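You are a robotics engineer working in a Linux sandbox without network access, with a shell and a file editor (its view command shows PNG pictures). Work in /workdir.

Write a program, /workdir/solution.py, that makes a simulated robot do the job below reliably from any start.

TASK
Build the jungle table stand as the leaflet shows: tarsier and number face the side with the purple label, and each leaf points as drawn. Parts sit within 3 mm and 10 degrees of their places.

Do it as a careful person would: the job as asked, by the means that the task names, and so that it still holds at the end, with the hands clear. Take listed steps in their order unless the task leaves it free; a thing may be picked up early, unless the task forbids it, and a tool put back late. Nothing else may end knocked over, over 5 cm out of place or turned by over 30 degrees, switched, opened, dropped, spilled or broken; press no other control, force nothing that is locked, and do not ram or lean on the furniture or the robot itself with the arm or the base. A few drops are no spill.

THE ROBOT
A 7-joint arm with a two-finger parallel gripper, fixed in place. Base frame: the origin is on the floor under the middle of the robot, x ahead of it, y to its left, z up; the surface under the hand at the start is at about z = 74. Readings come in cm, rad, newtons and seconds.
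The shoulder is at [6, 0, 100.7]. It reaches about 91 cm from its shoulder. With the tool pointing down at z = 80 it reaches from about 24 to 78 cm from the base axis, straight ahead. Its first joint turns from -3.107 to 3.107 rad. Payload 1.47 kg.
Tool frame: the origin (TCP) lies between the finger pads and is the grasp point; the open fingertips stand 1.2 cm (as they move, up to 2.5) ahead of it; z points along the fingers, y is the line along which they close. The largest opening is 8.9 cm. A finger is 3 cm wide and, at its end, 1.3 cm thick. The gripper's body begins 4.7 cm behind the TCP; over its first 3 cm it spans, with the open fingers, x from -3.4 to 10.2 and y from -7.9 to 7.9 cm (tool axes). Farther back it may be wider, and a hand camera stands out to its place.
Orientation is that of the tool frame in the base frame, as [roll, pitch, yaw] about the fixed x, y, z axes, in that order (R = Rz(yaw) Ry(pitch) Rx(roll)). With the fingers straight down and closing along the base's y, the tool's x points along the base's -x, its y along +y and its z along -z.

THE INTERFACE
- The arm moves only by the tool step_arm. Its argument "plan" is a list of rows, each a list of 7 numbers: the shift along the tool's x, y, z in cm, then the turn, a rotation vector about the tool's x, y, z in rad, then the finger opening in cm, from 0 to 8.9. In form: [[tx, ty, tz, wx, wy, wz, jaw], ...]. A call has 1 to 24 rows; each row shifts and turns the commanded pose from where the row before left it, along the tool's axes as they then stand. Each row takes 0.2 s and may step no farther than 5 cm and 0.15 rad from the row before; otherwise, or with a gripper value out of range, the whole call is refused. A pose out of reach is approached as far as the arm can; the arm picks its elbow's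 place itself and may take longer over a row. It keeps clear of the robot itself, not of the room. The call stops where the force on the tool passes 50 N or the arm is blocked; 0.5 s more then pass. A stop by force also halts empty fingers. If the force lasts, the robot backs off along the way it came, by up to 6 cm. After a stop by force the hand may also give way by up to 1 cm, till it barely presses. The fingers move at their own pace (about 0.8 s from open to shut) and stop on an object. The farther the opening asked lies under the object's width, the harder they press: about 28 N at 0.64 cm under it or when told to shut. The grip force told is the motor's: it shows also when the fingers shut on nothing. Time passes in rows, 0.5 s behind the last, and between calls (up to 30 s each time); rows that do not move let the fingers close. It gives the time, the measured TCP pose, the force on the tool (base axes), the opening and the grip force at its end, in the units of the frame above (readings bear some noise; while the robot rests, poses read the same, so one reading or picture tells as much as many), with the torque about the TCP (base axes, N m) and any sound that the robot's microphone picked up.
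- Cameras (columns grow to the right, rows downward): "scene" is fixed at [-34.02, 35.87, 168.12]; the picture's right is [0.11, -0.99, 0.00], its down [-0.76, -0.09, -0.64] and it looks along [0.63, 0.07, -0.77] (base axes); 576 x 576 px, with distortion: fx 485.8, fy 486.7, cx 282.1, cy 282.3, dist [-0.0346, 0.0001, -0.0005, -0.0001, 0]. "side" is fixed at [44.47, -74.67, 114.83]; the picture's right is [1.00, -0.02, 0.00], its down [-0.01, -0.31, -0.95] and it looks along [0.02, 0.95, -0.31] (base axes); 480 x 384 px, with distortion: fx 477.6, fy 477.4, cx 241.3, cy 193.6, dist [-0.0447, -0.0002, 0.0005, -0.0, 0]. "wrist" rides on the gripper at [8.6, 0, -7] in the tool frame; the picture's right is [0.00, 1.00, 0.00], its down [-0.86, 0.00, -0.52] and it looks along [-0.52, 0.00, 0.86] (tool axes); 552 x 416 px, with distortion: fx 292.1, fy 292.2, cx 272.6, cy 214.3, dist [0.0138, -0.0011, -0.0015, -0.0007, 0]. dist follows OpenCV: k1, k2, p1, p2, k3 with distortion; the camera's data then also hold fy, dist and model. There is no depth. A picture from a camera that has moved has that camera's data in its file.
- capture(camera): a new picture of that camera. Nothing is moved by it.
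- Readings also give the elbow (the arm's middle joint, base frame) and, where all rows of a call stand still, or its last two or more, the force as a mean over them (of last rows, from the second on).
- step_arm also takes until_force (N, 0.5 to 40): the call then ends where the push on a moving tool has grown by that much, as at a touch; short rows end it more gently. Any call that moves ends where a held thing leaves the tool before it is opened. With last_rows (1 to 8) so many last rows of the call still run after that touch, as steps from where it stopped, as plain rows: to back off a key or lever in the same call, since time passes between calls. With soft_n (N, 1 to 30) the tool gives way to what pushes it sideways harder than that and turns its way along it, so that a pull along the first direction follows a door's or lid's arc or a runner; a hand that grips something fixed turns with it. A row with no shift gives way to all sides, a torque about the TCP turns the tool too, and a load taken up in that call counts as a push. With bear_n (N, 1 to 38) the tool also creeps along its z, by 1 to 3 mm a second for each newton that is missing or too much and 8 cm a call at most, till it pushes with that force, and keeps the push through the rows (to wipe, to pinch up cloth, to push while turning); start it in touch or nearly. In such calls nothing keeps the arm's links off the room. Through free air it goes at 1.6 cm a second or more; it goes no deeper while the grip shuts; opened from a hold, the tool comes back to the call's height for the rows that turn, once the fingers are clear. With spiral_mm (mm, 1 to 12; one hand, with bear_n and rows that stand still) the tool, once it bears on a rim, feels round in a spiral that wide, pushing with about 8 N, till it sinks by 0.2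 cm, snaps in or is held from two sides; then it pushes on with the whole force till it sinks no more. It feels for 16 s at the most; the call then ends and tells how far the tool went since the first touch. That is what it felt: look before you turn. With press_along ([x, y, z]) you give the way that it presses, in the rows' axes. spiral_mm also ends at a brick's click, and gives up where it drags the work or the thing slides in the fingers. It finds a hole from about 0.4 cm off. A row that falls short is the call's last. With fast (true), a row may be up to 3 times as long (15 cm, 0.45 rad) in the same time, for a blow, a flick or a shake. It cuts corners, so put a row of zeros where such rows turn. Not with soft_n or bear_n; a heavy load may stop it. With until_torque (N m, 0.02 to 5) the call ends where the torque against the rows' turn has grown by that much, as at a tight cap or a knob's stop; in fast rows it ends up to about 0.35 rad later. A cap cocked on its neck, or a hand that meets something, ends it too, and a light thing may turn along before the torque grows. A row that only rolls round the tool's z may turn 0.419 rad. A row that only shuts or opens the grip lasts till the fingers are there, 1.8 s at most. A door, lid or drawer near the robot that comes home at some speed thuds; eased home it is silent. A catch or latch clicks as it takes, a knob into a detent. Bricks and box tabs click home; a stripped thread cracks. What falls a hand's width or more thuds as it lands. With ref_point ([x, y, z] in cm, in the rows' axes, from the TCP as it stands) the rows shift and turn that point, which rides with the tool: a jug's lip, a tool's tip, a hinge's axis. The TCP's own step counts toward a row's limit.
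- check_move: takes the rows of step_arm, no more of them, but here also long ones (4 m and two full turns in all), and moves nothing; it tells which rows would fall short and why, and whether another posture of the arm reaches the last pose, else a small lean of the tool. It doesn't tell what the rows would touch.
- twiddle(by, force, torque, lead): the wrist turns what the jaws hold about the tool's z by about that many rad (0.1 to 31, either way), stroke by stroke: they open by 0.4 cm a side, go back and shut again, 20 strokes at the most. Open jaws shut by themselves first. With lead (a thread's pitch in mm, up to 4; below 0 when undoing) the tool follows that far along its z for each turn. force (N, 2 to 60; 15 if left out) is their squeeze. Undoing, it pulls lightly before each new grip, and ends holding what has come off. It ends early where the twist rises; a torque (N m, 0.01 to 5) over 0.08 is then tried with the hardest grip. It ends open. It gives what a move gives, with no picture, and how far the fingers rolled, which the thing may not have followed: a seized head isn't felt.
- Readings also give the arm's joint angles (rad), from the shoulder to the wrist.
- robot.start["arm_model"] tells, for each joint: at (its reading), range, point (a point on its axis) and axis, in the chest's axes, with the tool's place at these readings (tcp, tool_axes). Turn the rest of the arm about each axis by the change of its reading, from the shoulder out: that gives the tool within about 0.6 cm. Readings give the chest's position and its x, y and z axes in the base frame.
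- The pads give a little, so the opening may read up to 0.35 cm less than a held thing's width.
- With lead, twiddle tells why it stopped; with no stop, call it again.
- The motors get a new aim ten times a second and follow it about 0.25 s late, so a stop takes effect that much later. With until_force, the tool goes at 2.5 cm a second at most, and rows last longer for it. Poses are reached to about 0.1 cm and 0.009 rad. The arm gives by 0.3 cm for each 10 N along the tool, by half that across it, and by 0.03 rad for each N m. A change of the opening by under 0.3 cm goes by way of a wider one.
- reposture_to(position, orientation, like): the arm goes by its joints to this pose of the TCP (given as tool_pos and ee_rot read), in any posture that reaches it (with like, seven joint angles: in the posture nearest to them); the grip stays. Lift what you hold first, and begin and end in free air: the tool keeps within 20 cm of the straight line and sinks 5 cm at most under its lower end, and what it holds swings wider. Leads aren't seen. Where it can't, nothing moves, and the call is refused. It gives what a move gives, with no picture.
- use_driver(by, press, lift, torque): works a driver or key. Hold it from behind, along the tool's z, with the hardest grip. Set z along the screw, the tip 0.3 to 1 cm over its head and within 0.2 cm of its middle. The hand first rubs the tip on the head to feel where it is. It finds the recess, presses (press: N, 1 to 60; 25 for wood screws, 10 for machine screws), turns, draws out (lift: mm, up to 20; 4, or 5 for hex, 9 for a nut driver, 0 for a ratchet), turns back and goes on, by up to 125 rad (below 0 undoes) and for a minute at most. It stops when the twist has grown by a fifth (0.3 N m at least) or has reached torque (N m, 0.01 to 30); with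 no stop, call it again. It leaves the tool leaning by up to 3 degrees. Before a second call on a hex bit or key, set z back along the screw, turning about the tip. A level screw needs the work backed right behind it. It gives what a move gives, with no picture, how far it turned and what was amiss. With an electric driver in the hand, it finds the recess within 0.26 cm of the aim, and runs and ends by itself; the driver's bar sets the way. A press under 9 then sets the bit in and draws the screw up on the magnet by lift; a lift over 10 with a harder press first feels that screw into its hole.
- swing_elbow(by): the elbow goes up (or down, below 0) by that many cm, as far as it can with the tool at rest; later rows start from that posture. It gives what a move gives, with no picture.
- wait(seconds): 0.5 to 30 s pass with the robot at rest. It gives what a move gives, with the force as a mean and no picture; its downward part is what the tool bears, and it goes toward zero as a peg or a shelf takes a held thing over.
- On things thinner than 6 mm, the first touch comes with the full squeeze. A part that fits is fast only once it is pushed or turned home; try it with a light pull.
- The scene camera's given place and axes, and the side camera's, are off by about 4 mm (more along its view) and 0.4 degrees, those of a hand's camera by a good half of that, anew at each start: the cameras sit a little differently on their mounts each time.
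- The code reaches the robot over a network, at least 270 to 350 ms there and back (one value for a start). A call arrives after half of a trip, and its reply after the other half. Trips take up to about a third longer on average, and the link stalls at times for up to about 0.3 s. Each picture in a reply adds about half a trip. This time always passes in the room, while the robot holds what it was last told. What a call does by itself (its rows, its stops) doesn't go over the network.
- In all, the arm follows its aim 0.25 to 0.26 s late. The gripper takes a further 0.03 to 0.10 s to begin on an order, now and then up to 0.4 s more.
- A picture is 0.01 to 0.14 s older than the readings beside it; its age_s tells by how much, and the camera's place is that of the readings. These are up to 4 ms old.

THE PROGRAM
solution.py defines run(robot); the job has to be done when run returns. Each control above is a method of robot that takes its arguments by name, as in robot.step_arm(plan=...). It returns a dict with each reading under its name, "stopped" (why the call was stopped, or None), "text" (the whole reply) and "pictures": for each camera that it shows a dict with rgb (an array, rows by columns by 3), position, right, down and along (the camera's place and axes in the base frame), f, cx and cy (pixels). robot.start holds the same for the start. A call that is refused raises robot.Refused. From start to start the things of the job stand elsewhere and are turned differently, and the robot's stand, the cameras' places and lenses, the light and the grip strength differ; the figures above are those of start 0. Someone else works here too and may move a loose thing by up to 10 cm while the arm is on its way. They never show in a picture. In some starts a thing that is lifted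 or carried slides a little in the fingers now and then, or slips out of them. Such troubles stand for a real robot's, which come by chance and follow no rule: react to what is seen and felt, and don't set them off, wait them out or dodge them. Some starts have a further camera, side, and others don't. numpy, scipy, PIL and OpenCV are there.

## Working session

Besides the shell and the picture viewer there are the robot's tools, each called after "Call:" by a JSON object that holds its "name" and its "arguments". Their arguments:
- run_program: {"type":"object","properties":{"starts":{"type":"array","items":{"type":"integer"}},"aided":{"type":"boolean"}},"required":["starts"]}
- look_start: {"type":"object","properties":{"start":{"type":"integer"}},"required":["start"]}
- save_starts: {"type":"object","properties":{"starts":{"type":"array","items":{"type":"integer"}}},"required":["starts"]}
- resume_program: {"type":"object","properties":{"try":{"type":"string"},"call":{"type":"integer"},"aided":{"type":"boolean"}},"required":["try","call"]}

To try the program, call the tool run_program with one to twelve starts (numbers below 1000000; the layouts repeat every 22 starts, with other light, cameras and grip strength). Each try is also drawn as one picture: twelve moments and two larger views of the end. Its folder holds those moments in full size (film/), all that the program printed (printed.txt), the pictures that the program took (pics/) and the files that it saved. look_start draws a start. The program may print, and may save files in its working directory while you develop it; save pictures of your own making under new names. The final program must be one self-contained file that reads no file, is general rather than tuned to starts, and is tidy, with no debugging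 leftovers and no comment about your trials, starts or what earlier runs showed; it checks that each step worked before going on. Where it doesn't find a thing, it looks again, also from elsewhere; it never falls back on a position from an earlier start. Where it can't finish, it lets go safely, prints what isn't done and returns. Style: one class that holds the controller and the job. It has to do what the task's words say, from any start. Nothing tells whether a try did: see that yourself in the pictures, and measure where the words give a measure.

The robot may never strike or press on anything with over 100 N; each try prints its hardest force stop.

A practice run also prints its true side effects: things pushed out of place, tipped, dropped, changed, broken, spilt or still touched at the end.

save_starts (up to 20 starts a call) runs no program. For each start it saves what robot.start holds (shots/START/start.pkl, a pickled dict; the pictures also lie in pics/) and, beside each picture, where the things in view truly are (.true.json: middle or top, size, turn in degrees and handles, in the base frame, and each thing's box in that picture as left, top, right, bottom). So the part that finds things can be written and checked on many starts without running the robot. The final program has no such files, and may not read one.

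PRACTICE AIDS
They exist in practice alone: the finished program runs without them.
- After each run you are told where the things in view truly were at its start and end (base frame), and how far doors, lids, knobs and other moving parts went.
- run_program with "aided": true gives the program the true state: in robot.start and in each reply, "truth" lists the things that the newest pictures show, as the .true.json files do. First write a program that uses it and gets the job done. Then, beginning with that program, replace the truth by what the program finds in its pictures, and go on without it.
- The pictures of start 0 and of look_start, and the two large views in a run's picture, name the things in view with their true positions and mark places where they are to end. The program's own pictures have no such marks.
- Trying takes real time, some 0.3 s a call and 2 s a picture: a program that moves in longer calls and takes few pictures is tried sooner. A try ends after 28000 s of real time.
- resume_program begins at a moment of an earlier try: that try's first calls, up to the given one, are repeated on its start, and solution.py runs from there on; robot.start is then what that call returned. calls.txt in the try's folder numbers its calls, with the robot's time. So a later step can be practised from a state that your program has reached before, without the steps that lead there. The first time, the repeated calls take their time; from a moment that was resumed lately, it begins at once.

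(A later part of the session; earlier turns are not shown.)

```bash
cd /workdir; sed -n 1,350p src/e_job.py
```

```text
# ---------------------------------------------------------------- the job

# The leaflet's steps, each with the part's kind, the step whose peg it takes (None for the plinth's),
# its place from that part, its turn from the plinth, and how much of the peg stands free.
# The purple label faces -y, and a leaf that is not turned points to the right, along x.
STEPS = {
    'stump': ('stump', None, (0, 1.2, 2.2), 0, 1.4),
    'left flower': ('flower', None, (-4.31, -3.3, 2.2), 0, 1.2),
    'right flower': ('flower', None, (4.31, -3.3, 2.2), 0, 1.2),
    'body': ('body', 'stump', (0, 0, 2.38), 0, 1.4),
    'head': ('head', 'body', (0, 0, 4.18), 0, 1.4),
    'left ear': ('ear', 'head', (-1.45, 0, 4.0), 0, 0.9),
    'right ear': ('ear', 'head', (1.45, 0, 4.0), 0, 0.9),
    'low left cane': ('cane', None, (-8.01, 2, 2.2), 0, 1.4),
    'low right cane': ('cane', None, (8.01, 2, 2.2), 0, 1.4),
    'left leaf': ('leaf', 'low left cane', (0, 0, 5.21), np.pi, 2.6),
    'right leaf': ('leaf', 'low right cane', (0, 0, 5.21), 0, 2.6),
    'middle left cane': ('cane', 'low left cane', (0, 0, 6.4), 0, 1.4),
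    'top right cane': ('cane', 'low right cane', (0, 0, 6.4), 0, 1.4),
    'back leaf': ('leaf', 'middle left cane', (0, 0, 5.21), np.pi / 2, 2.6),
    'top left cane': ('cane', 'middle left cane', (0, 0, 6.4), 0, 1.4),
    'sign': ('sign', 'top right cane', (0, 0, 5.21), 0, 2.6),
    'crown': ('crown', 'top left cane', (0, 0, 5.21), 0, 2.6),
}
STEPS = {name: Record(name=name, kind=kind, on=on, place=shift(*place) @ turn(z=yaw), peg=free)
         for name, (kind, on, place, yaw, free) in STEPS.items()}
OVER_PARTS = TABLE + 9.5
PATIENCE = {'survey': 3, 'stand': 8, 'inspection': 3}


def drawn_place(name):
    """Where the leaflet shows a part, in the plinth's frame."""
    return np.eye(4) if name is None else drawn_place(STEPS[name].on) @ STEPS[name].place


@lru_cache(None)
def stand_shape(names):
    """The plinth with these parts on it, as one shape."""
    return build(SHAPES['plinth'] + [(colour, carry(drawn_place(name), points))
                                     for name in names for colour, points in SHAPES[STEPS[name].kind]])


def cloud_of(things):
    return np.vstack([np.zeros((0, 3))] + [carry(thing.pose, skin_of(thing.kind)) for thing in things])


def without(things, thing):
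    return [other for other in things if other is not thing]


def others_than(name, names):
    return tuple(other for other in names if other != name)


class StandBuilder:
    """Finds the parts and puts them on their pegs. A step that goes wrong raises RuntimeError and is begun anew."""

    def __init__(self, robot):
        self.robot = robot
        self.jaw = WIDE
        self.note(robot.start)
        self.mount, self.white = np.eye(4), np.ones(3)
        self.table = self.plinth = self.held = self.lost_at = None
        self.stuck = self.stand_lost = self.inspected = False
        self.tries = Counter()
        self.room, self.bumps = np.zeros((2, 0, 3))
        self.loose, self.seated = [], ()
        self.random = np.random.default_rng(0)

    # ------------------------------------------------------------ what is where

    def stand(self, names=None):
        return [Record(kind='plinth', pose=self.plinth)] + [
            Record(kind=STEPS[name].kind, pose=self.plinth @ drawn_place(name))
            for name in (self.seated if names is None else names)] if self.plinth is not None else []

    def things(self, but=None):
        return self.stand() + without(self.loose, but)

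    def cloud(self, but=None):
        return np.vstack([self.room, cloud_of(self.things(but))])

    def to_do(self):
        return [step for step in STEPS.values() if step.name not in self.seated]

    def boxes(self):
        """The hand, with what it holds."""
        boxes = hand_boxes(round(max(self.gap, self.jaw), 1))
        if self.held:
            corners = carry(self.held.pose, shape_of(self.held.kind).corners)
            boxes = np.vstack([boxes, [[corners.min(0), corners.max(0)]]])
        return boxes

    # ------------------------------------------------------------ moving

    def note(self, reply, aim=None):
        """Takes in a reply. Rows count from the commanded pose, so that is tracked beside the measured one."""
        self.tool = shift(*reply['tool_pos']) @ turn(*Rotation.from_euler('xyz', reply['ee_rot']).as_rotvec())
        self.gap, self.joints = reply['finger_gap'], reply['joint angles']
        self.load = np.array([reply['ft_force'], reply['wrist_torque']])
        self.aim = self.tool
        if aim is not None and not reply['stopped']:
            miss = (self.tool - aim)[:3, 3]
            if np.linalg.norm(miss) < 0.5 and angle_between(aim, self.tool) < 0.015:
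                self.aim = shift(*0.4 * miss) @ aim
        return reply['stopped']

    def follow(self, poses, pace=4.0, **options):
        """Moves through the poses, and tells why the arm stopped early if it did."""
        rows = rows_for(self.aim, poses, self.jaw, pace)
        for first in range(0, len(rows), 24):
            some = rows[first:first + 24]
            stopped = self.note(self.robot.step_arm(plan=[row.numbers for row in some], **options), some[-1].end)
            if stopped:
                break
        if self.held and (self.gap < 0.25 or 'left the tool' in (stopped or '')):
            self.held, self.lost_at, lost = None, self.tool[:3, 3], self.held
            raise RuntimeError(f'the {lost.kind} has left the fingers')
        return stopped

    def move(self, *poses, pace=4.0):
        stopped = self.follow(poses, pace)
        if np.linalg.norm((self.tool - poses[-1])[:3, 3]) > 0.6 or angle_between(self.tool, poses[-1]) > 0.04:
            self.stuck = not stopped
            raise RuntimeError(f'the arm fell short of its goal ({stopped or "out of its range"})')

    def set_jaw(self, width):
        if width != self.jaw:
            self.jaw = width
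            self.follow([self.aim])

    def rise(self, by):
        self.follow([within_reach(raised(self.aim, by * share)) for share in (0.2, 0.5, 1)], pace=2.0)

    def travel(self, goal):
        """Goes up, across and down, no higher than it takes to clear everything."""
        if abs(self.joints[2]) > 0.45 and lowest(self.tool, self.boxes()).min() > OVER_PARTS - 1:
            self.note(self.robot.swing_elbow(by=20))
        boxes, cloud, routes = self.boxes(), self.cloud(), []
        for extra in (0, 2, 4, 7, 10, 14, 18, 23, 28):
            level = max(self.aim[2, 3], goal[2, 3]) + extra
            start, end = (within_reach(raised(pose, level - pose[2, 3])) for pose in (self.aim, goal))
            path = [start, *arc(start, end, 4.0)]
            if lowest(np.array(path), boxes).min() > OVER_PARTS - 0.3:
                routes.append((min(clearance(pose, boxes, cloud) for pose in path), path))
                if routes[-1][0] > 2.2:
                    break
        least, path = max(routes, key=lambda route: route[0], default=(0, []))
        if least < 0.3:
            raise RuntimeError('there is no clear way for the hand')
        self.move(path[0], *path, path[-1], goal, pace=4.8)

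    def unwind(self):
        """Brings the arm, high over the table, to a posture with the elbow up and the wrist mid-range."""
        pose = from_polar(bearing(self.tool[:3, 3]), 40, max(self.tool[2, 3], 104), 0, -0.3, 0)
        self.stuck = False
        self.note(self.robot.reposture_to(
            position=pose[:3, 3].tolist(), orientation=Rotation.from_matrix(pose[:3, :3]).as_euler('xyz').tolist(),
            like=joints_for(pose).tolist()))

    # ------------------------------------------------------------ looking

    def look(self):
        picture = self.robot.capture(camera='wrist')['pictures']['wrist']
        given = camera_pose(picture)
        view = make_view(picture, given @ self.mount, self.white)
        view.tool = given @ inverse(CAMERA)
        view.hand = [(finger_shape(round(self.gap, 1)), view.tool)]
        return view

    def look_at(self, point, count, near=16.0, spread=0.75, facing=(0, 0, 0)):
        """Views of a point from several sides, and by preference along the line of facing."""
        poses, costs, sights = lookouts(point, near, OVER_PARTS)
        costs -= 8 * np.abs(sights @ facing)
        costs, cloud, chosen = costs + self.random.uniform(0, 0.1, len(costs)), self.cloud(), []
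        while len(chosen) < count and np.isfinite(costs).any():
            apart_by = np.arccos((sights @ sights[chosen].T).clip(-1, 1)).min(1, initial=spread)
            best = np.argmin(costs - 3 * apart_by)
            costs[best] = np.inf
            if headroom(poses[best], hand_boxes(WIDE), cloud) > 2:
                chosen.append(best)
        if not chosen:
            raise RuntimeError('there is no free place to look from')
        views = []
        for pose in sorted(poses[chosen], key=lambda pose: to_polar(pose)[5]):
            self.travel(pose)
            self.set_jaw(WIDE)
            views.append(self.look())
        return views

    def sweep(self, distance, lean, bearings):
        views, cloud = [], self.cloud()
        for way in np.radians(bearings):
            pose = from_polar(way, distance, 101, 0, -np.radians(lean), 0)
            while clearance(pose, hand_boxes(WIDE), cloud) < 3 and pose[2, 3] < 112:
                pose = within_reach(raised(pose, 3))
            self.travel(pose)
            self.set_jaw(WIDE)
            views.append(self.look())
        return views

    def overview(self, aside=0):
        return (self.sweep(38, 28, np.arange(-58, 87, 36) + aside)
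                + self.sweep(55, 47, np.arange(86, -55, -28) + aside))

    def survey(self):
        """Finds the table, the leaflet, the plinth and the parts, and how the camera sits on the hand."""
        self.mount, self.white = np.eye(4), np.ones(3)
        aside = self.random.uniform(-12, 12) if self.table else 0
        self.unwind()
        views = self.overview(aside)
        outward = self.sweep(50, 70, np.arange(-55, 100, 22) + aside)
        self.white = white_of(views)
        for view in views + outward:
            view.rgb /= np.float32(self.white)
        self.table = map_table(views)
        leaflet = find_leaflet(views[5:] + outward) or find_leaflet(outward + self.sweep(50, 60, range(88, -50, -22)))
        self.room = np.vstack([self.table.wall, leaflet.skin]) if leaflet else self.table.wall
        if leaflet:
            self.table.top &= ~leaflet.shade
        plinth = find_plinth(views, self.table)
        if plinth is None:
            raise RuntimeError('the plinth is nowhere to be seen')
        close = self.look_at(carry(plinth, 3 * UP), 5, near=18, spread=1.0)
        mount, plinth = fit_mount(shape_of('plinth'), plinth, close)
        if fit(shape_of('plinth'), plinth, close, [0.1, 0.1, 0.03, 0.002, 0.002, 0.01]).match < 0.25:
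            raise RuntimeError('the plinth is not where it was')
        self.mount, self.plinth = mount, plinth
        for view in views:
            view.pose = view.pose @ self.mount
        self.loose = [part for part in find_parts(views, self.table, FOLD, self.stand(), False) if part.score > 0.5]
        self.review(views)

    def missing(self, kind):
        """How many more parts of a kind are needed than are known."""
        return sum(step.kind == kind for step in self.to_do()) - sum(part.kind == kind for part in self.loose)

    def is_gone(self, part, views):
        seen = agreement(shape_of(part.kind), part.pose, views, solids_of(self.things(part)))
        return seen.inside < 0.25 and seen.area > 0.15 * shape_of(part.kind).radius ** 2

    def review(self, views):
        """Forgets the loose parts that the views miss, and looks in them for the missing ones."""
        self.loose = [part for part in self.loose if not self.is_gone(part, views)]
        kinds = [kind for kind in FOLD if self.missing(kind) > 0]
        for part in find_parts(views, self.table, kinds, self.things(), True) if kinds else []:
            if part.score > 0.45 and self.missing(part.kind) > 0:
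                self.loose.append(part)

    def search(self, kind):
        """Looks for a missing part: first where it was lost, then all over the table."""
        if self.lost_at is not None:
            self.review(self.look_at(np.r_[self.lost_at[:2], TABLE], 2, near=28))
        self.lost_at = None
        if self.missing(kind) > 0:
            self.review(self.overview(self.random.uniform(-12, 12)))
        if not any(part.kind == kind for part in self.loose):
            raise RuntimeError(f'no {kind} is to be seen')

    def measure(self, part):
        """Looks closely at a loose part, and at what is round it; from more sides if its front is in doubt."""
        views, others = self.look_at(middle_of(part), 2), self.things(part)
        turns = {'cane': spins(3, 4), 'stump': spins(3, 4), 'flower': spins(2, 6), 'ear': spins(4)}
        guesses = [refine(part.kind, part.pose @ spin, views, solids_of(others))
                   for spin in turns.get(part.kind, spins(1))]
        if max(guess.score for guess in guesses) < 0.62:
            guesses += find_parts(views, self.table, [part.kind], others, True, middle_of(part))
        best = max(guesses, key=lambda guess: guess.score)
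        if best.score < 0.35:
            self.loose, self.lost_at = without(self.loose, part), middle_of(part)
            raise RuntimeError(f'the {part.kind} is not where it was')
        moved = apart(best, part) > 3
        part.pose, part.score, part.views = best.pose, best.score, views
        if part.kind == 'ear' and not moved:
            self.find_front(part)
        self.review(views)
        return self.measure(part) if moved else part

    def find_front(self, ear):
        """Settles which side of an ear is the red one."""
        for last in (False, True):
            red = red_share(ear.pose, ear.views, solids_of(self.things(ear)))
            if last or abs(red) > 0.3:
                ear.pose = ear.pose @ turn(z=np.pi * (red < 0))
                return
            ear.views += self.look_at(middle_of(ear), 2, facing=ear.pose[:3, 1])

    def track_stand(self, views, others=()):
        """Brings the plinth's pose up to date."""
        result = fit(stand_shape(self.seated), self.plinth, views, [0.3, 0.3, 0.03, 0.002, 0.002, 0.02],
                     [*solids_of(self.loose), *others])
        self.stand_lost = result.match < 0.25
        if self.stand_lost:
            raise RuntimeError('the stand is not where it was')
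        self.plinth = levelled(result.pose)

    def find_stand(self):
        """Finds the stand again after it has been moved."""
        shape = stand_shape(self.seated)
        views = self.look_at(carry(self.plinth, shape.middle), 3, near=32)
        result = fit(shape, find_shifted(shape, self.plinth, views), views, [0.6, 0.6, 0.03, 0.002, 0.002, 0.1],
                     solids_of(self.loose), reaches=(10, 8, 6, 4, 3, 2))
        if result.match > 0.25:
            self.plinth = levelled(result.pose)
        self.track_stand(views)

    def find_seat(self, step, views, others=()):
        """Where the part of a step belongs, on its peg as that stands now."""
        self.track_stand(views, others)
        drawn = self.plinth @ drawn_place(step.name)
        if step.on is None:
            return drawn
        rest = solids_of(self.stand(others_than(step.on, self.seated)))
        support = fit(shape_of(STEPS[step.on].kind), self.plinth @ drawn_place(step.on), views,
                      [0.15, 0.15, 0.02, 0.005, 0.005, 0.05], [*rest, *others], reaches=(4, 3, 2, 2))
        seat = support.pose @ step.place
        return shift(*seat[:3, 3]) @ turn(z=heading(drawn) + 0.6 * wrap(heading(seat) - heading(drawn)))

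    def measure_held(self, view):
        """Brings the pose of the part in the fingers up to date."""
        shape, pose = shape_of(self.held.kind), view.tool @ self.held.pose
        result = fit(shape, pose, [view], [0.12, 0.12, 0.02, 0.01, 0.01, 0.02], reaches=(4, 3, 2, 2))
        slid = fit(shape, pose, [view], [0.3, 0.3, 0.4, 0.06, 0.06, 0.06], reaches=(12, 8, 6, 4, 3, 2))
        if slid.match > result.match + 0.12:
            result = slid
        if result.match > 0.25:
            self.held.pose = inverse(view.tool) @ result.pose
        return result

    # ------------------------------------------------------------ choosing grips

    def at_source(self, part, grips, cloud):
        floor = max(carry(part.pose, shape_of(part.kind).corners)[:, 2].min(), TABLE)
        return judge(grips, part.pose, floor, np.vstack([cloud, self.bumps]))

    def at_seat(self, step, grips, cloud):
        """How the grips suit a part's seat. Those that hide the part from the camera cost more."""
        seat = self.plinth @ drawn_place(step.name)
        goals = [judge(grips, seat @ spin, TABLE + 2.2, cloud) for spin in spins(FOLD[step.kind])]
        for goal in goals:
            goal.cost += 4 * (grips.pose[:, 2, 0] - 0.17).clip(0)
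        return goals

    def at_spots(self, part, grips, cloud, tilt):
        """How they suit some free places on the bare table, well within reach, with the part raised to a tilt.

        If it is left lying, its top had best point to the robot, from where it can be stood up.
        """
        shape = shape_of(part.kind)
        margin = cv2.distanceTransform(np.uint8(self.table.bare & self.table.top), cv2.DIST_L2, 3)
```

```bash
cd /workdir; sed -n 351,700p src/e_job.py
```

```text
        spots = CELLS[margin > max(shape.radius, 3)]
        taken = np.vstack([cloud, cloud_of(self.stand(STEPS))])
        free = cKDTree(taken[:, :2]).query(spots[:, :2])[0] - shape.radius
        off = np.abs(np.linalg.norm((spots - SHOULDER)[:, :2], axis=1) - 48)
        worth = (free.clip(max=8) - 0.4 * (off - 8).clip(0) - 0.03 * np.linalg.norm(spots - part.pose[:3, 3], axis=1)
                 + 0.3 * cell_value(margin, spots).clip(max=9) + self.random.uniform(0, 0.5, len(spots)))
        chosen = []
        for spot in spots[free > 1.5][np.argsort(-worth[free > 1.5])]:
            if len(chosen) < 2 and all(np.linalg.norm(spot - other) > 10 for other in chosen):
                chosen.append(spot)
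        lean = turn(*unit(np.cross(part.pose[:3, 2], UP)) * (tilt_of(part.pose) - tilt)) @ part.pose
        rests = [grounded(part.kind, spin @ lean, 0) for spin in spins(12)]
        goals = [judge(grips, shift(*spot - carry(rest, shape.middle) * [1, 1, 0]) @ rest, TABLE, cloud)
                 for spot in chosen for rest in rests]
        for goal in goals:
            goal.cost += 1.5 * (np.sin(tilt) + goal.pose[:2, 2] @ unit((goal.pose[:3, 3] - SHOULDER)[:2]))
        return goals

    def in_the_way(self, grip, pose, but):
        """The loose part that comes nearest to the hand in a grip."""
        boxes = hand_boxes(opening(grip.width))
        return min(without(self.loose, but), key=lambda part: headroom(pose @ grip.pose, boxes, cloud_of([part])))

    def parts_for(self, kind):
        """The loose parts that are to be used, in their order: those near the stand go first."""
        parts = sorted((part for part in self.loose if part.kind == kind), key=lambda part: -part.score)
        return sorted(parts[:len(parts) + min(self.missing(kind), 0)],
                      key=lambda part: np.linalg.norm((part.pose - self.plinth)[:2, 3]))

    def hemmed_in(self):
        """A part that the growing stand would make hard to get at."""
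        for kind in FOLD:
            steps = [step.name for step in self.to_do() if step.kind == kind]
            for part, name in zip(self.parts_for(kind), steps):
                names = list(STEPS)[:list(STEPS).index(name)]
                cloud = cloud_of(self.stand(names))
                if len(names) > len(self.seated) + 1 and np.linalg.norm((cloud - middle_of(part))[:, :2], axis=1).min() < 10:
                    grips = grip_set(fine_rows(kind))
                    now, then = (best_grip(grips, self.at_source(part, grips, things), [ANYWHERE])
                                 for things in (cloud_of(self.stand()), cloud))
                    if now and (then is None or then.cost > now.cost + 2.5):
                        return part
        return None

    # ------------------------------------------------------------ handling

    def feel_bump(self):
        """Presses lightly on what has stopped the fingers, and notes where the force says it is."""
        self.follow([self.aim] * 3)
        free = self.load
        self.follow([raised(self.aim, -0.45)] * 4)
        force, torque = self.load - free
        if force[2] > 2.5:
            spot = np.cross(force, 100 * torque) / (force @ force)
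            level = lowest(self.tool, self.boxes()).min() - self.tool[2, 3]
            spot += self.tool[:3, 3] + force * (level - spot[2]) / force[2]
            self.bumps = np.vstack([self.bumps, spot + lathe((0.5, 0), (0.5, -0.5), sides=8)])

    def hover(self, pose, grip):
        """Brings the opened fingers over a thing."""
        self.set_jaw(opening(grip.width))
        grasp = pose @ grip.pose
        self.travel(within_reach(raised(grasp, max(OVER_PARTS - lowest(grasp, self.boxes()).min(), 4.5))))

    def grasp(self, kind, pose, grip):
        """Lowers the fingers round a thing and closes them on it."""
        grasp = pose @ grip.pose
        stopped = self.follow([within_reach(raised(grasp, 4)), raised(grasp, 1), grasp], pace=1.0, until_force=5)
        if stopped and self.tool[2, 3] > grasp[2, 3] + 0.4:
            self.feel_bump()
            raise RuntimeError(f'the fingers met something beside the {kind}')
        if not stopped and np.linalg.norm((self.tool - grasp)[:3, 3]) > 0.25:
            self.move(grasp)
        self.set_jaw(0.0)
        if not 0.6 * grip.width < self.gap < 1.1 * grip.width + 0.15:
            self.set_jaw(opening(grip.width))
            raise RuntimeError(f'the fingers did not close on the {kind} as they should')
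        slip = (inverse(grasp) @ self.tool)[:3, 3] * [1, 0, 1]
        self.held = Record(kind=kind, pose=shift(*-slip) @ inverse(grip.pose), width=grip.width, source=pose)

    def pick(self, part, grip):
        """Takes hold of a measured part and lifts it."""
        self.hover(part.pose, grip)
        view = self.look()
        if any(self.is_gone(other, [view]) for other in self.loose if apart(other, part) < 12):
            self.lost_at = middle_of(part)
            self.review([view])
            raise RuntimeError('something has been moved')
        part.pose = fit(shape_of(part.kind), part.pose, [*part.views, view], [0.2, 0.2, 0.2, 0.02, 0.02, 0.05],
                        solids_of(self.things(part)), reaches=(3, 2, 2)).pose
        self.grasp(part.kind, part.pose, grip)
        self.loose, self.bumps = without(self.loose, part), np.zeros((0, 3))
        self.rise(4)

    def let_go(self):
        held, self.held = self.held, None
        self.set_jaw(opening(held.width))
        self.rise(6.5)

    def holding_at(self, pose, height=0.0):
        """The tool pose that puts the held part at, or above, a pose."""
        return raised(pose, height) @ inverse(self.held.pose)

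    def set_down(self, pose):
        """Puts the held part on a free place of the table."""
        self.travel(within_reach(self.holding_at(pose, OVER_PARTS - TABLE)))
        planned = self.holding_at(pose)
        self.measure_held(self.look())
        tool = self.holding_at(pose)
        if lowest(tool, self.boxes()[:-1]).min() < TABLE + 0.1 or not arm_for(tool).can:
            tool = planned
        self.move(within_reach(raised(tool, 5)), raised(tool, 1.5), pace=2.0)
        self.follow([raised(tool, -1)], pace=0.25, until_force=3)
        part = Record(kind=self.held.kind, pose=self.tool @ self.held.pose, score=0.9)
        self.let_go()
        self.loose.append(part)
        return part

    def put_away(self):
        """Frees the hand of the part that it holds."""
        part = Record(kind=self.held.kind, pose=self.tool @ self.held.pose)
        grips = grip_set([(inverse(self.held.pose), self.held.width, 0.0)])
        grip = best_grip(grips, ANYWHERE, self.at_spots(part, grips, self.cloud(), 0))
        self.set_down(grip.goal if grip else self.held.source)

    def move_aside(self, part, depth=0):
        """Brings a measured part to a free place, as nearly upright as it can; or first a part that is in the way."""
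        tilt, cloud = tilt_of(part.pose), self.cloud(part)
        grips = grip_set(rough_rows(part) + (fine_rows(part.kind) if tilt < 0.7 else []))
        source = self.at_source(part, grips, cloud)
        for less in np.unique(np.minimum((0, 0.7, 1.1, 4) if part.kind == 'leaf' else (0, np.pi / 2, 4), tilt)):
            grip = best_grip(grips, source, self.at_spots(part, grips, cloud, less))
            if grip:
                self.pick(part, grip)
                self.set_down(grip.goal).moved = tilt < 0.7
                return
        grip = best_grip(grips, self.at_source(part, grips, np.vstack([self.room, cloud_of(self.stand())])), [ANYWHERE])
        if grip is None or depth > 1 or len(self.loose) < 2:
            self.bumps = np.zeros((0, 3))
            raise RuntimeError(f'the {part.kind} cannot be gripped where it is')
        self.move_aside(self.measure(self.in_the_way(grip, part.pose, part)), depth + 1)

    def press(self, seat):
        """Lowers the held part onto its peg as long as it gives, and tells how far above its seat it ends."""
        heights = [np.inf]
        goal = self.holding_at(seat, -0.5)
        while len(heights) < 3 or heights[-2] - heights[-1] > 0.12:
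            self.follow([goal], pace=0.4, until_force=6)
            heights.append((self.tool @ self.held.pose - seat)[2, 3])
            if heights[-1] < 0.3:
                break
            goal = raised(self.aim, -heights[-1] - 0.5)
        return heights[-1]

    def insert(self, step, seat):
        """Carries the held part to its peg, pushes it home and lets go."""
        hover = step.peg + 3
        self.travel(within_reach(self.holding_at(seat, max(hover, OVER_PARTS - seat[2, 3]))))
        for attempt in range(5):
            self.move(within_reach(self.holding_at(seat, hover)), pace=2.0)
            view = self.look()
            held = self.measure_held(view)
            if held.match < 0.25:
                raise RuntimeError(f'the {step.kind} sits badly in the fingers')
            found = self.find_seat(step, [view], [(shape_of(step.kind), held.pose)])
            seat = min((found @ spin for spin in spins(FOLD[step.kind])), key=lambda pose: angle_between(pose, seat))
            aside = shift(*self.random.normal(0, 0.025 * attempt, 2))
            self.move(self.holding_at(aside @ seat, step.peg + 1.2), self.holding_at(aside @ seat, step.peg + 0.4), pace=1.0)
            if self.press(aside @ seat) < 0.3:
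                return self.let_go()
        raise RuntimeError(f'the {step.name} does not go onto its peg')

    def check(self, step, views):
        """How the part of a step sits on its peg."""
        shape, seat, others = shape_of(step.kind), self.plinth @ drawn_place(step.name), solids_of(self.stand())
        result = fit(shape, seat, views, [0.06, 0.06, 0.5, 0.02, 0.02, 0.08], others)
        seen = agreement(shape, result.pose, views, others)
        off = inverse(seat) @ result.pose
        result.there = seen.inside > 0.45 and result.match > 0.27
        result.home = result.there and off[2, 3] < 0.3 and abs(heading(off)) < 0.17
        return result

    # ------------------------------------------------------------ the steps

    def nearer_place(self):
        """A free place to which the plinth can be slid if its pegs are too far away to work on, or else None."""
        def strain(pose):
            pegs = [carry(pose, STEPS[name].place[:3, 3]) for name in ('low left cane', 'low right cane')]
            return np.linalg.norm((pegs - SHOULDER)[:, :2], axis=1).max()

        if strain(self.plinth) < 70:
            return None
        foot = skin_of('plinth') * [1, 1, 0]
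        floor = self.table.bare | (cKDTree(carry(self.plinth, foot)).query(CELLS)[0] < 2)
        things = cKDTree(np.vstack([self.room, cloud_of(self.loose)])[:, :2])
        margin = min(things.query(carry(self.plinth, foot)[:, :2])[0].min(), 2) - 0.2
        places = []
        for x, y, angle in product(range(-14, 15, 2), range(-14, 15, 2), np.arange(-0.9, 0.91, 0.15)):
            path = [shift(x * share, y * share) @ self.plinth @ turn(z=angle * share) for share in (1, 0.75, 0.5, 0.25)]
            places.append((max(strain(path[0]), 64) + 0.15 * np.hypot(x, y) + abs(angle), path))
        for cost, path in sorted(places, key=lambda place: place[0]):
            if cost > strain(self.plinth) - 2:
                break
            points = np.array([carry(pose, foot) for pose in path])
            if cell_value(floor, points).mean(1).min() > 0.995 and things.query(points[..., :2])[0].min() > margin:
                return path[0]
        return None

    def place_plinth(self, goal):
        """Takes the plinth by its middle peg, eases it off the table and slides it to a place."""
        grips, cloud = grip_set(fine_rows('plinth')), np.vstack([self.room, cloud_of(self.loose)])
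        grip = best_grip(grips, judge(grips, self.plinth, TABLE + 2.2, cloud), [judge(grips, goal, TABLE + 2.2, cloud)])
        if grip is None:
            raise RuntimeError('the plinth cannot be gripped where it is')
        self.hover(self.plinth, grip)
        self.track_stand([self.look()])
        self.grasp('plinth', self.plinth, grip)
        self.stand_lost = True
        try:
            self.follow([raised(self.aim, 0.8), self.holding_at(goal, 0.8)], pace=0.6)
            self.follow([raised(self.aim, -1.5)], pace=0.2, until_force=10)
        finally:
            self.plinth = levelled(self.tool @ inverse(grip.pose))
            if self.held:
                self.let_go()

    def settle(self, step, views):
        """Counts a step as done if its part is home. A part that sits amiss is counted as loose again."""
        result = self.check(step, views)
        if not result.home:
            result = self.check(step, self.look_at(carry(result.pose, shape_of(step.kind).middle), 2))
        if result.home or result.there and self.tries['reseating', step.name] > 1:
            self.seated, self.lost_at = self.seated + (step.name,), None
        elif result.there:
            self.tries['reseating', step.name] += 1
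            self.loose.append(Record(kind=step.kind, pose=result.pose, score=1.0, moved=True))
        else:
            self.lost_at = result.pose[:3, 3]

    def do_step(self, step):
        """Fetches a part and seats it, or moves a part to where that can be done."""
        if self.missing(step.kind) > 0:
            seat = carry(self.plinth @ drawn_place(step.name), shape_of(step.kind).middle)
            if self.lost_at is not None and np.linalg.norm((self.lost_at - seat)[:2]) < 4:
                self.settle(step, self.look_at(seat, 1))
            if step.name in self.seated:
                return None
        if self.missing(step.kind) > 0:
            self.search(step.kind)
        early = self.hemmed_in()
        if early:
            return self.move_aside(self.measure(early))
        part = self.measure(self.parts_for(step.kind)[0])
        grips, cloud = grip_set(fine_rows(part.kind)), self.cloud(part)
        seats = self.at_seat(step, grips, cloud)
        ideal = best_grip(grips, ANYWHERE, self.at_seat(step, grips, np.vstack([self.room, cloud_of(self.stand())])))
        if ideal is None:
            raise RuntimeError('the hand has no room at the peg')
        if best_grip(grips, ANYWHERE, seats, ideal.cost + 2) is None:
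            return self.move_aside(self.measure(self.in_the_way(ideal, ideal.goal, part)))
        limit = np.inf if getattr(part, 'moved', False) else ideal.cost + 2.8
        grip = best_grip(grips, self.at_source(part, grips, cloud), seats, limit) if tilt_of(part.pose) < 0.7 else None
        if grip is None:
            return self.move_aside(part)
        self.pick(part, grip)
        self.insert(step, grip.goal)
        return self.settle(step, [self.look()])

    def inspect(self):
        """Looks the finished stand over, and takes up again the steps whose parts have come off."""
        views = self.look_at(carry(self.plinth, 11 * UP), 3, near=28, spread=1.0, facing=self.plinth[:3, 1] / 2)
        self.track_stand(views)
        for name, thing in zip(self.seated, self.stand()[1:]):
            seen = agreement(shape_of(thing.kind), thing.pose, views, solids_of(self.stand(others_than(name, self.seated))))
            if seen.inside < 0.2 and seen.area > 1.5:
                self.seated, self.lost_at = others_than(name, self.seated), middle_of(thing)
        self.inspected = not self.to_do()

    def next_move(self):
        """The name of what is to be done now, and the action that does it."""
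        if self.plinth is None:
            return 'survey', self.survey
        if self.stand_lost:
            return 'stand', self.find_stand
        goal = None if self.seated or self.tries['plinth'] > 1 else self.nearer_place()
        if goal is not None:
            return 'plinth', partial(self.place_plinth, goal)
        if self.to_do():
            return self.to_do()[0].name, partial(self.do_step, self.to_do()[0])
        return 'inspection', self.inspect

    def recover(self):
        """Gets the hand clear and empty after a trouble."""
        self.rise(5)
        if self.stuck:
            self.rise(112 - self.tool[2, 3])
            self.unwind()
        if self.held:
            self.put_away()

    def attempt(self, name, action):
        self.tries[name] += 1
        try:
            action()
        except (RuntimeError, self.robot.Refused) as trouble:
            print(f'{name}: {trouble}')
            return False
        return True

    def lower_and_let_go(self):
        """Lowers the held part to whatever is under it."""
        self.follow([raised(self.aim, TABLE - lowest(self.aim, self.boxes()).min())], pace=0.5, until_force=3)
        self.let_go()

    def work(self):
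        while not self.inspected:
            name, action = self.next_move()
            if self.tries[name] >= PATIENCE.get(name, 12):
                break
            if not self.attempt(name, action):
                any(self.attempt('recovery', self.recover) for _ in range(3))
            if self.held:
                self.attempt('letting go', self.lower_and_let_go)
        self.attempt('leaving', partial(self.rise, 8))
        if self.to_do():
            print('Not done: ' + ', '.join(step.name for step in self.to_do()))
        else:
            print('The stand is built.' if self.inspected else 'The stand is built, but could not be looked over.')


def run(robot):
    StandBuilder(robot).work()
```

```bash
cd /workdir; cat dev/dbg.py; cat dev/make.py; cat dev/mock.py; cat dev/t21.py; cat dev/tr.sh; cat dev/ed.py; nproc; free -g
```

```text
import pickle, time, traceback
RESUME = None
OUT = open('trace.txt', 'w')
np.set_printoptions(precision=2, suppress=True, linewidth=160)
_fit = fit
LAST = []
def fit(shape, pose, views, *a, **k):
    r = _fit(shape, pose, views, *a, **k); LAST.append(r); del LAST[:-4]; return r
def d6(a, b):
    d = inverse(a) @ b
    return f'{d[:3,3]} {np.degrees(rotation_of(d)).round(1)}'
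class Dbg(StandBuilder):
    log = []; states = []; n = 0; clock = 0
    def say(s, *a): print(f'[{s.clock:.0f}s p{s.n}]', *a, file=OUT, flush=True)
    def attempt(s, name, action):
        def wrapped():
            try: action()
            except RuntimeError as e: s.say('!!', name, e); raise
        return super().attempt(name, wrapped)
    def note(s, reply, aim=None):
        s.clock = reply['clock']; s.force = np.array(reply['ft_force']); s.reply = reply
        if reply['stopped'] and not getattr(s, 'quiet', 0): s.say('STOP', reply['stopped'][:70], s.force, reply['tool_pos'])
        if 'sound' in reply['text'].lower() or 'heard' in reply['text'].lower(): s.say('SOUND', [l for l in reply['text'].split('\n') if 'sound' in l.lower() or 'heard' in l.lower()])
        return super().note(reply, aim)
    def look(s):
        v = super().look(); s.n += 1; v.n = s.n
        s.log.append(dict(n=s.n, jpg=cv2.imencode('.png', np.uint8((v.rgb * np.float32(s.white)).round().clip(0, 255)))[1], pose=v.pose, tool=v.tool, gap=s.gap, white=s.white, mount=s.mount,
                          focal=v.focal, centre=v.centre, lens=v.lens, things=[(t.kind, t.pose) for t in s.things()], seated=s.seated,
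                          held=(s.held.kind, s.held.pose) if s.held else None))
        return v
    def survey(s):
        if RESUME:
            d = pickle.load(open(f'/workdir/runs/{RESUME[0]}/log.pkl', 'rb'))
            st = dict([x for x in d['states'] if x['call'] == RESUME[1]][0]); s.robot.calls = st.pop('call')
            st['loose'] = [Record(**p) for p in st['loose']]
            vars(s).update(st, table=d['table'], room=d['room']); return
        super().survey()
        s.say('mount', d6(np.eye(4), s.mount), 'plinth', s.plinth[:3, 3], round(np.degrees(heading(s.plinth)), 1))
        s.say('parts', ' '.join(f'{p.kind}{p.score:.2f}@{p.pose[0,3]:.0f},{p.pose[1,3]:.0f}' for p in s.loose))
    def do_step(s, step):
        s.say('=====', step.name, 'call', getattr(s.robot, 'calls', 0))
        s.states.append(dict(call=getattr(s.robot, 'calls', 0), seated=s.seated, plinth=s.plinth, mount=s.mount, white=s.white, bumps=s.bumps, jaw=s.jaw, lost_at=s.lost_at,
                             loose=[{k: v for k, v in vars(p).items() if k != 'views'} for p in s.loose]))
        return super().do_step(step)
    def measure(s, part):
        r = super().measure(part); s.say('measured', r.kind, f'{r.score:.2f}', r.pose[:3, 3], f'yaw {np.degrees(heading(r.pose)):.0f} tilt {np.degrees(tilt_of(r.pose)):.0f}', 'loose', len(s.loose)); return r
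    def pick(s, part, grip):
        g = part.pose @ grip.pose
        s.say('grip', f'w{grip.width} cost {grip.cost:.2f}', grip.pose[:3, 3], f'pitch {np.degrees(np.pi - tilt_of(grip.pose)):.0f}', 'q', np.array(s.joints))
        super().pick(part, grip)
    def set_jaw(s, w):
        super().set_jaw(w)
        if w == 0: s.say('gap', s.gap, s.reply['finger_force'])
    def set_down(s, pose):
        s.say('set down', pose[:3, 3], f'tilt {np.degrees(tilt_of(pose)):.0f}'); return super().set_down(pose)
    def measure_held(s, view):
        old = s.held.pose; del LAST[:]
        try: return super().measure_held(view)
        finally: s.say('held', ' | '.join(f'{d6(view.tool @ old, r.pose)} m{r.match:.2f}' for r in LAST), 'gap', s.gap)
    def find_seat(s, step, views, others=()):
        old = s.plinth; del LAST[:]
        try: r = super().find_seat(step, views, others)
        finally: s.say('stand', d6(old, LAST[0].pose), ' '.join(f'm{x.match:.2f}' for x in LAST))
        if step.on: s.say('  seat', d6(s.plinth @ drawn_place(step.name), r))
        return r
    def feel_bump(s):
        super().feel_bump(); s.say('bump', s.load.ravel(), carry(inverse(s.tool), s.bumps[-8:].mean(0)) if len(s.bumps) else None)
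    def move_aside(s, part, depth=0):
        s.say('aside', part.kind, depth); return super().move_aside(part, depth)
    def review(s, views):
        old = list(s.loose); super().review(views)
        for tag, a, b in (('gone', old, s.loose), ('new', s.loose, old)):
            for p in a:
                if all(p is not q for q in b): s.say(tag, p.kind, f'{p.score:.2f}', p.pose[:3, 3], f'tilt {np.degrees(tilt_of(p.pose)):.0f}')
    def press(s, seat):
        s.quiet = 1
        try: r = super().press(seat)
        finally: s.quiet = 0
        s.say(f'press left {r:.2f}', (s.tool @ s.held.pose - seat)[:2, 3], s.force); return r
    def find_front(s, ear):
        n = len(ear.views); old = ear.pose; super().find_front(ear); s.say('front', f'{red_share(ear.pose, ear.views, solids_of(s.things(ear))):.2f}', len(ear.views), 'turned' * bool(angle_between(old, ear.pose) > 1))
    def place_plinth(s, goal):
        s.say('plinth to', goal[:3, 3], np.degrees(heading(goal)).round()); super().place_plinth(goal)
    def find_stand(s):
        old = s.plinth; super().find_stand(); s.say('stand found', d6(old, s.plinth), f'm{LAST[-1].match:.2f}')
    def inspect(s):
        super().inspect(); s.say('inspected', s.inspected, f'm{LAST[-1].match:.2f}')
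    def check(s, step, views):
        r = super().check(step, views); s.say('check', d6(s.plinth @ drawn_place(step.name), r.pose), f'm{r.match:.2f}', r.there, r.home); return r
class Timed:
    def __init__(s, r): s.r = r; s.start = r.start; s.t = {}; s.calls = 0; s.Refused = r.Refused
    def __getattr__(s, n):
        f = getattr(s.r, n)
        def g(**k):
            t = time.time(); s.calls += 1; r = f(**k); s.t[n] = s.t.get(n, 0) + time.time() - t; return r
        return g
def run(robot):
    t0 = time.time(); robot = Timed(robot)
    s = Dbg(robot)
    try: s.work()
    except Exception: print(traceback.format_exc()[-900:])
    print('END', len(s.seated), s.clock, s.n, 'cpu', round(time.process_time()), 'wall', round(time.time() - t0))
    s.say('END', len(s.seated), 'cpu', round(time.process_time()), 'wall', round(time.time() - t0), {k: round(v) for k, v in robot.t.items()})
    pickle.dump(dict(log=s.log, table=s.table, room=s.room, states=s.states), open('log.pkl', 'wb'))
import sys,glob,os; sys.path.insert(0,'/workdir/dev')
import shapes
s='\n\n'.join(open(f).read() for f in sorted(glob.glob('/workdir/src/*.py')))
s=s.replace('#SHAPES\n',shapes.alltext()).replace('#COLOURS\n',open('/workdir/dev/colours.py').read())
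for a in sys.argv[1:2]: s+='\n\n'+open(f'/workdir/dev/{a}.py').read()
if len(sys.argv)>2: s=s.replace('RESUME = None',f'RESUME = ({sys.argv[2]!r}, {sys.argv[3]})')
compile(s,'solution.py','exec'); open('/workdir/solution.py','w').write(s); print(s.count('\n'),'lines')
"""planning-only mock: truth instead of vision, kinematic arm"""
from lib import *
import traceback, data
np.set_printoptions(precision=1, suppress=True, linewidth=160)
def scene(s):
    f=f'/workdir/v/scene{s}.pkl'
    if os.path.exists(f): return pickle.load(open(f,'rb'))
    T={}
    for j in glob.glob(f'/workdir/shots/{s}/pics/*.true.json'):
        for t in json.load(open(j))['things']:
            if t['name'] in KIND: T[tuple(t['centre'])]=t
    things=[]
    for t in T.values():
        k,p=truth_pose(t)
        if k=='ear' and t['tilt']>30: p=shift(*t['centre'])@turn(z=np.radians(t['yaw']))@turn(x=np.radians(t['tilt']))@shift(0,0,-1.45)
        if k=='leaf': p=shift(*t['centre'])@turn(z=np.radians(t['yaw']))@turn(y=np.radians(min(t['tilt'],21)))@shift(-3.3,0,-1.3)
        things.append(Record(kind=k,pose=grounded(k,p,max(t['foot_top_z'][0],74)),score=.9))
    plinth=[t for t in things if t.kind=='plinth'][0]; things=without(things,plinth)
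    if s in data.RUNS:
        V,_,_=data.load(s); table=map_table(V); room=table.wall
        lf=find_leaflet(V)
        if lf: room=np.vstack([room,lf.skin]); table.top&=~lf.shade
        things+=[Record(kind='flower',pose=p.pose,score=.9) for p in find_parts(V,table,['flower'],[plinth]+things,False) if p.score>.5][:2]
    else:
        pts=np.array([t.pose[:2,3] for t in things+[plinth]])-CELLS[0,0,:2]
        top=cv2.fillConvexPoly(np.zeros(CELLS.shape[:2],np.uint8),cv2.convexHull(np.int32(pts[:,::-1])),1)
        top=cv2.dilate(top,np.ones((17,17),np.uint8))>0
        bare=top&(cKDTree(cloud_of(things+[plinth])[:,:2]).query(CELLS[...,:2])[0]>2)
        table=Record(top=top,bare=bare,wall=np.zeros((0,3))); room=np.zeros((0,3))
    rng=np.random.default_rng(s)
    for k in FOLD:
        while sum(t.kind==k for t in things)<sum(x.kind==k for x in STEPS.values()):
            c=CELLS[table.bare]; c=c[rng.integers(len(c))]
            if 28<np.linalg.norm((c-SHOULDER)[:2])<80 and np.linalg.norm((cloud_of(things+[plinth])-c)[:,:2],axis=1).min()>3.5+2*(k!='flower'):
                things.append(Record(kind=k,pose=shift(*c)@turn(z=rng.uniform(0,6)),score=.9))
    r=dict(plinth=levelled(plinth.pose),loose=things,table=table,room=room); pickle.dump(r,open(f,'wb')); return r
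class Fake:
    class Refused(Exception): pass
    def __init__(s): s.pose=from_polar(0,38,101,0,-.3,0); s.gap=8.9; s.rows=0; s.start=s.reply(); s.width=0
    def reply(s): return {'tool_pos':s.pose[:3,3],'ee_rot':Rotation.from_matrix(s.pose[:3,:3]).as_euler('xyz'),'finger_gap':s.gap,'joint angles':[0]*7,'ft_force':[0]*3,'wrist_torque':[0]*3,'stopped':None}
    def step_arm(s,plan,**k):
        for r in plan:
            s.pose=s.pose@shift(*r[:3])@turn(*r[3:6]); s.gap=r[6] or s.width; s.rows+=1
            if arm_for(s.pose).span>STRETCH+.8: print('   OUT OF REACH',s.pose[:3,3],arm_for(s.pose).span)
        s.rows+=4
        return s.reply()
class Mock(StandBuilder):
    pics=0; out=None
    def survey(s): vars(s).update(s.sc)
    def look(s): s.pics+=1; return Record(tool=s.tool)
    def is_gone(s,p,v): return False
    def review(s,v): pass
    def measure(s,part): part.views=s.look_at(middle_of(part),2); return part
    def track_stand(s,*a): pass
    def find_stand(s): s.stand_lost=False; s.look_at(s.plinth[:3,3],3,near=32); print('  plinth now',s.plinth[:3,3],np.degrees(heading(s.plinth)).round())
    def inspect(s): s.look_at(carry(s.plinth, 11 * UP), 3, near=28, spread=1.0, facing=s.plinth[:3, 1] / 2); s.inspected=True
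    def find_seat(s,step,*a): return s.plinth@drawn_place(step.name)
    def measure_held(s,v): return Record(match=1,pose=s.tool@s.held.pose)
    def press(s,seat): s.move(s.holding_at(seat)); return 0
    def check(s,step,views): return Record(there=True,home=True,pose=s.plinth@drawn_place(step.name))
    def hover(s,pose,grip): s.robot.width=grip.width; super().hover(pose,grip)
    def pick(s,part,grip):
        L=lambda p:f'{180-np.degrees(tilt_of(p@grip.pose)):.0f}'
        s.out.append(f'{part.kind}(w{grip.width:.1f} c{grip.cost:.1f} L{L(part.pose)}>{L(grip.goal)})'); super().pick(part,grip)
    def set_down(s,pose):
        s.out[-1]='*'+s.out[-1]+(f't{np.degrees(tilt_of(pose)):.0f}' if tilt_of(pose)>.1 else '')
        tool=s.holding_at(pose); p=super().set_down(pose); p.pose=pose
        if tilt_of(pose)<.7 and p.kind=='leaf': p.pose=grounded('leaf',shift(*pose[:3,3])@turn(z=heading(pose)),74)
        return p
import lib; lib.fit=lambda shape,pose,*a,**k: Record(pose=pose,match=1)
if __name__=='__main__':
  for n in eval(sys.argv[1]):
    t=time.process_time(); m=Mock(Fake()); m.sc=scene(n); m.out=[]; t=time.process_time()
    try: m.work()
    except Exception: print(traceback.format_exc()[-300:])
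    odd=[o for o in m.out if o[0]=='*' or float(o.split(' c')[1].split()[0])>float(os.environ.get('C',2))]
    print(f'S{n}: {len(m.seated)}/17 pics {m.pics} rows {m.robot.rows} cpu {time.process_time()-t:.0f} |',' '.join(odd),flush=True)
from mock import *
def state(run,call=None,k=None):
    d=pickle.load(open(f'/workdir/runs/{run}/log.pkl','rb')); st=dict(d['states'][k] if call is None else [x for x in d['states'] if x['call']==call][0]); st.pop('call')
    st['loose']=[Record(**p) for p in st['loose']]; m=Mock(Fake()); m.out=[]; m.sc=dict(st,table=d['table'],room=d['room']); m.survey(); return m
if __name__=='__main__':
    m=state('024_start21',k=-3); part=[p for p in m.loose if p.kind=='ear'][0]; print(part.pose.round(2))
    cloud=m.cloud(part); rows=rough_rows(part); g=grip_set(rows); src=m.at_source(part,g,cloud); print(len(rows),np.isfinite(src.cost).sum())
    goals=m.at_spots(part,g,cloud,0); print(len(goals),[x.pose[:2,3] for x in goals[::12]])
    tot=np.array([src.cost+x.cost for x in goals]); ok=np.isfinite(tot).any(0); print('both',ok.sum(),'src free',sum(np.isfinite(src.crowding(k)) for k in np.flatnonzero(ok)))
    for k in np.flatnonzero(np.isfinite(src.cost))[::12]:
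        T=part.pose@g.pose[k]; print(g.pose[k][:3,3].round(2),g.pose[k][:3,2].round(2),round(g.width[k],1),'goal tips',lowest(goals[0].pose@g.pose[k],g.boxes[k])[[0,2,6]].round(1)-74)
#!/bin/bash
# brief trace: only the unusual lines
for r in "$@"; do for f in /workdir/runs/$r/trace.txt; do echo "## $f"; python3 - $f <<'P'
import sys,re
for l in open(sys.argv[1]):
    l=l.rstrip()
    m=re.search(r'press left (\S+)',l)
    if m and float(m[1])<.22: continue
    m=re.search(r'measured \w+ (\S+).*tilt (\d+)',l)
    if m and float(m[1])>.64 and int(m[2])<36: continue
    m=re.search(r'held \[(.*?)\] \[(.*?)\] m(\S+) \| .* m(\S+)',l)
    if m and float(m[3])>.38 and float(m[4])-float(m[3])<.07 and max(abs(float(x)) for x in m[1].split())<.2: continue
    m=re.search(r'check \[(.*?)\] \[(.*?)\] m(\S+) True True',l)
    if m and float(m[3])>.42 and max(abs(float(x)) for x in m[1].split())<.2: continue
    m=re.search(r'stand \[(.*?)\] \[.*?\] m(\S+)',l)
    if m and float(m[2])>.36 and max(abs(float(x)) for x in m[1].split())<.15: continue
    if re.search(r'=====|\] gap |  seat |\] grip |\] mount |\] front .* 2 $|changed by as much|\] parts ',l): continue
    print(l[:150])
P
done; done
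s=p=None
def load(q):
    global s,p; p='/workdir/'+q; s=open(p).read()
def save(): open(p,'w').write(s)
def rep(a,b):
    global s
    assert s.count(a)>=1,a
    s=s.replace(a,b); save()
def between(a,b,new):
    global s
    i=s.index(a); j=s.index(b,i) if b else len(s); s=s[:i]+new+s[j:]; save()
2
               total        used        free      shared  buff/cache   available
Mem:               3           0           3           0           0           3
Swap:              0           0           0
```

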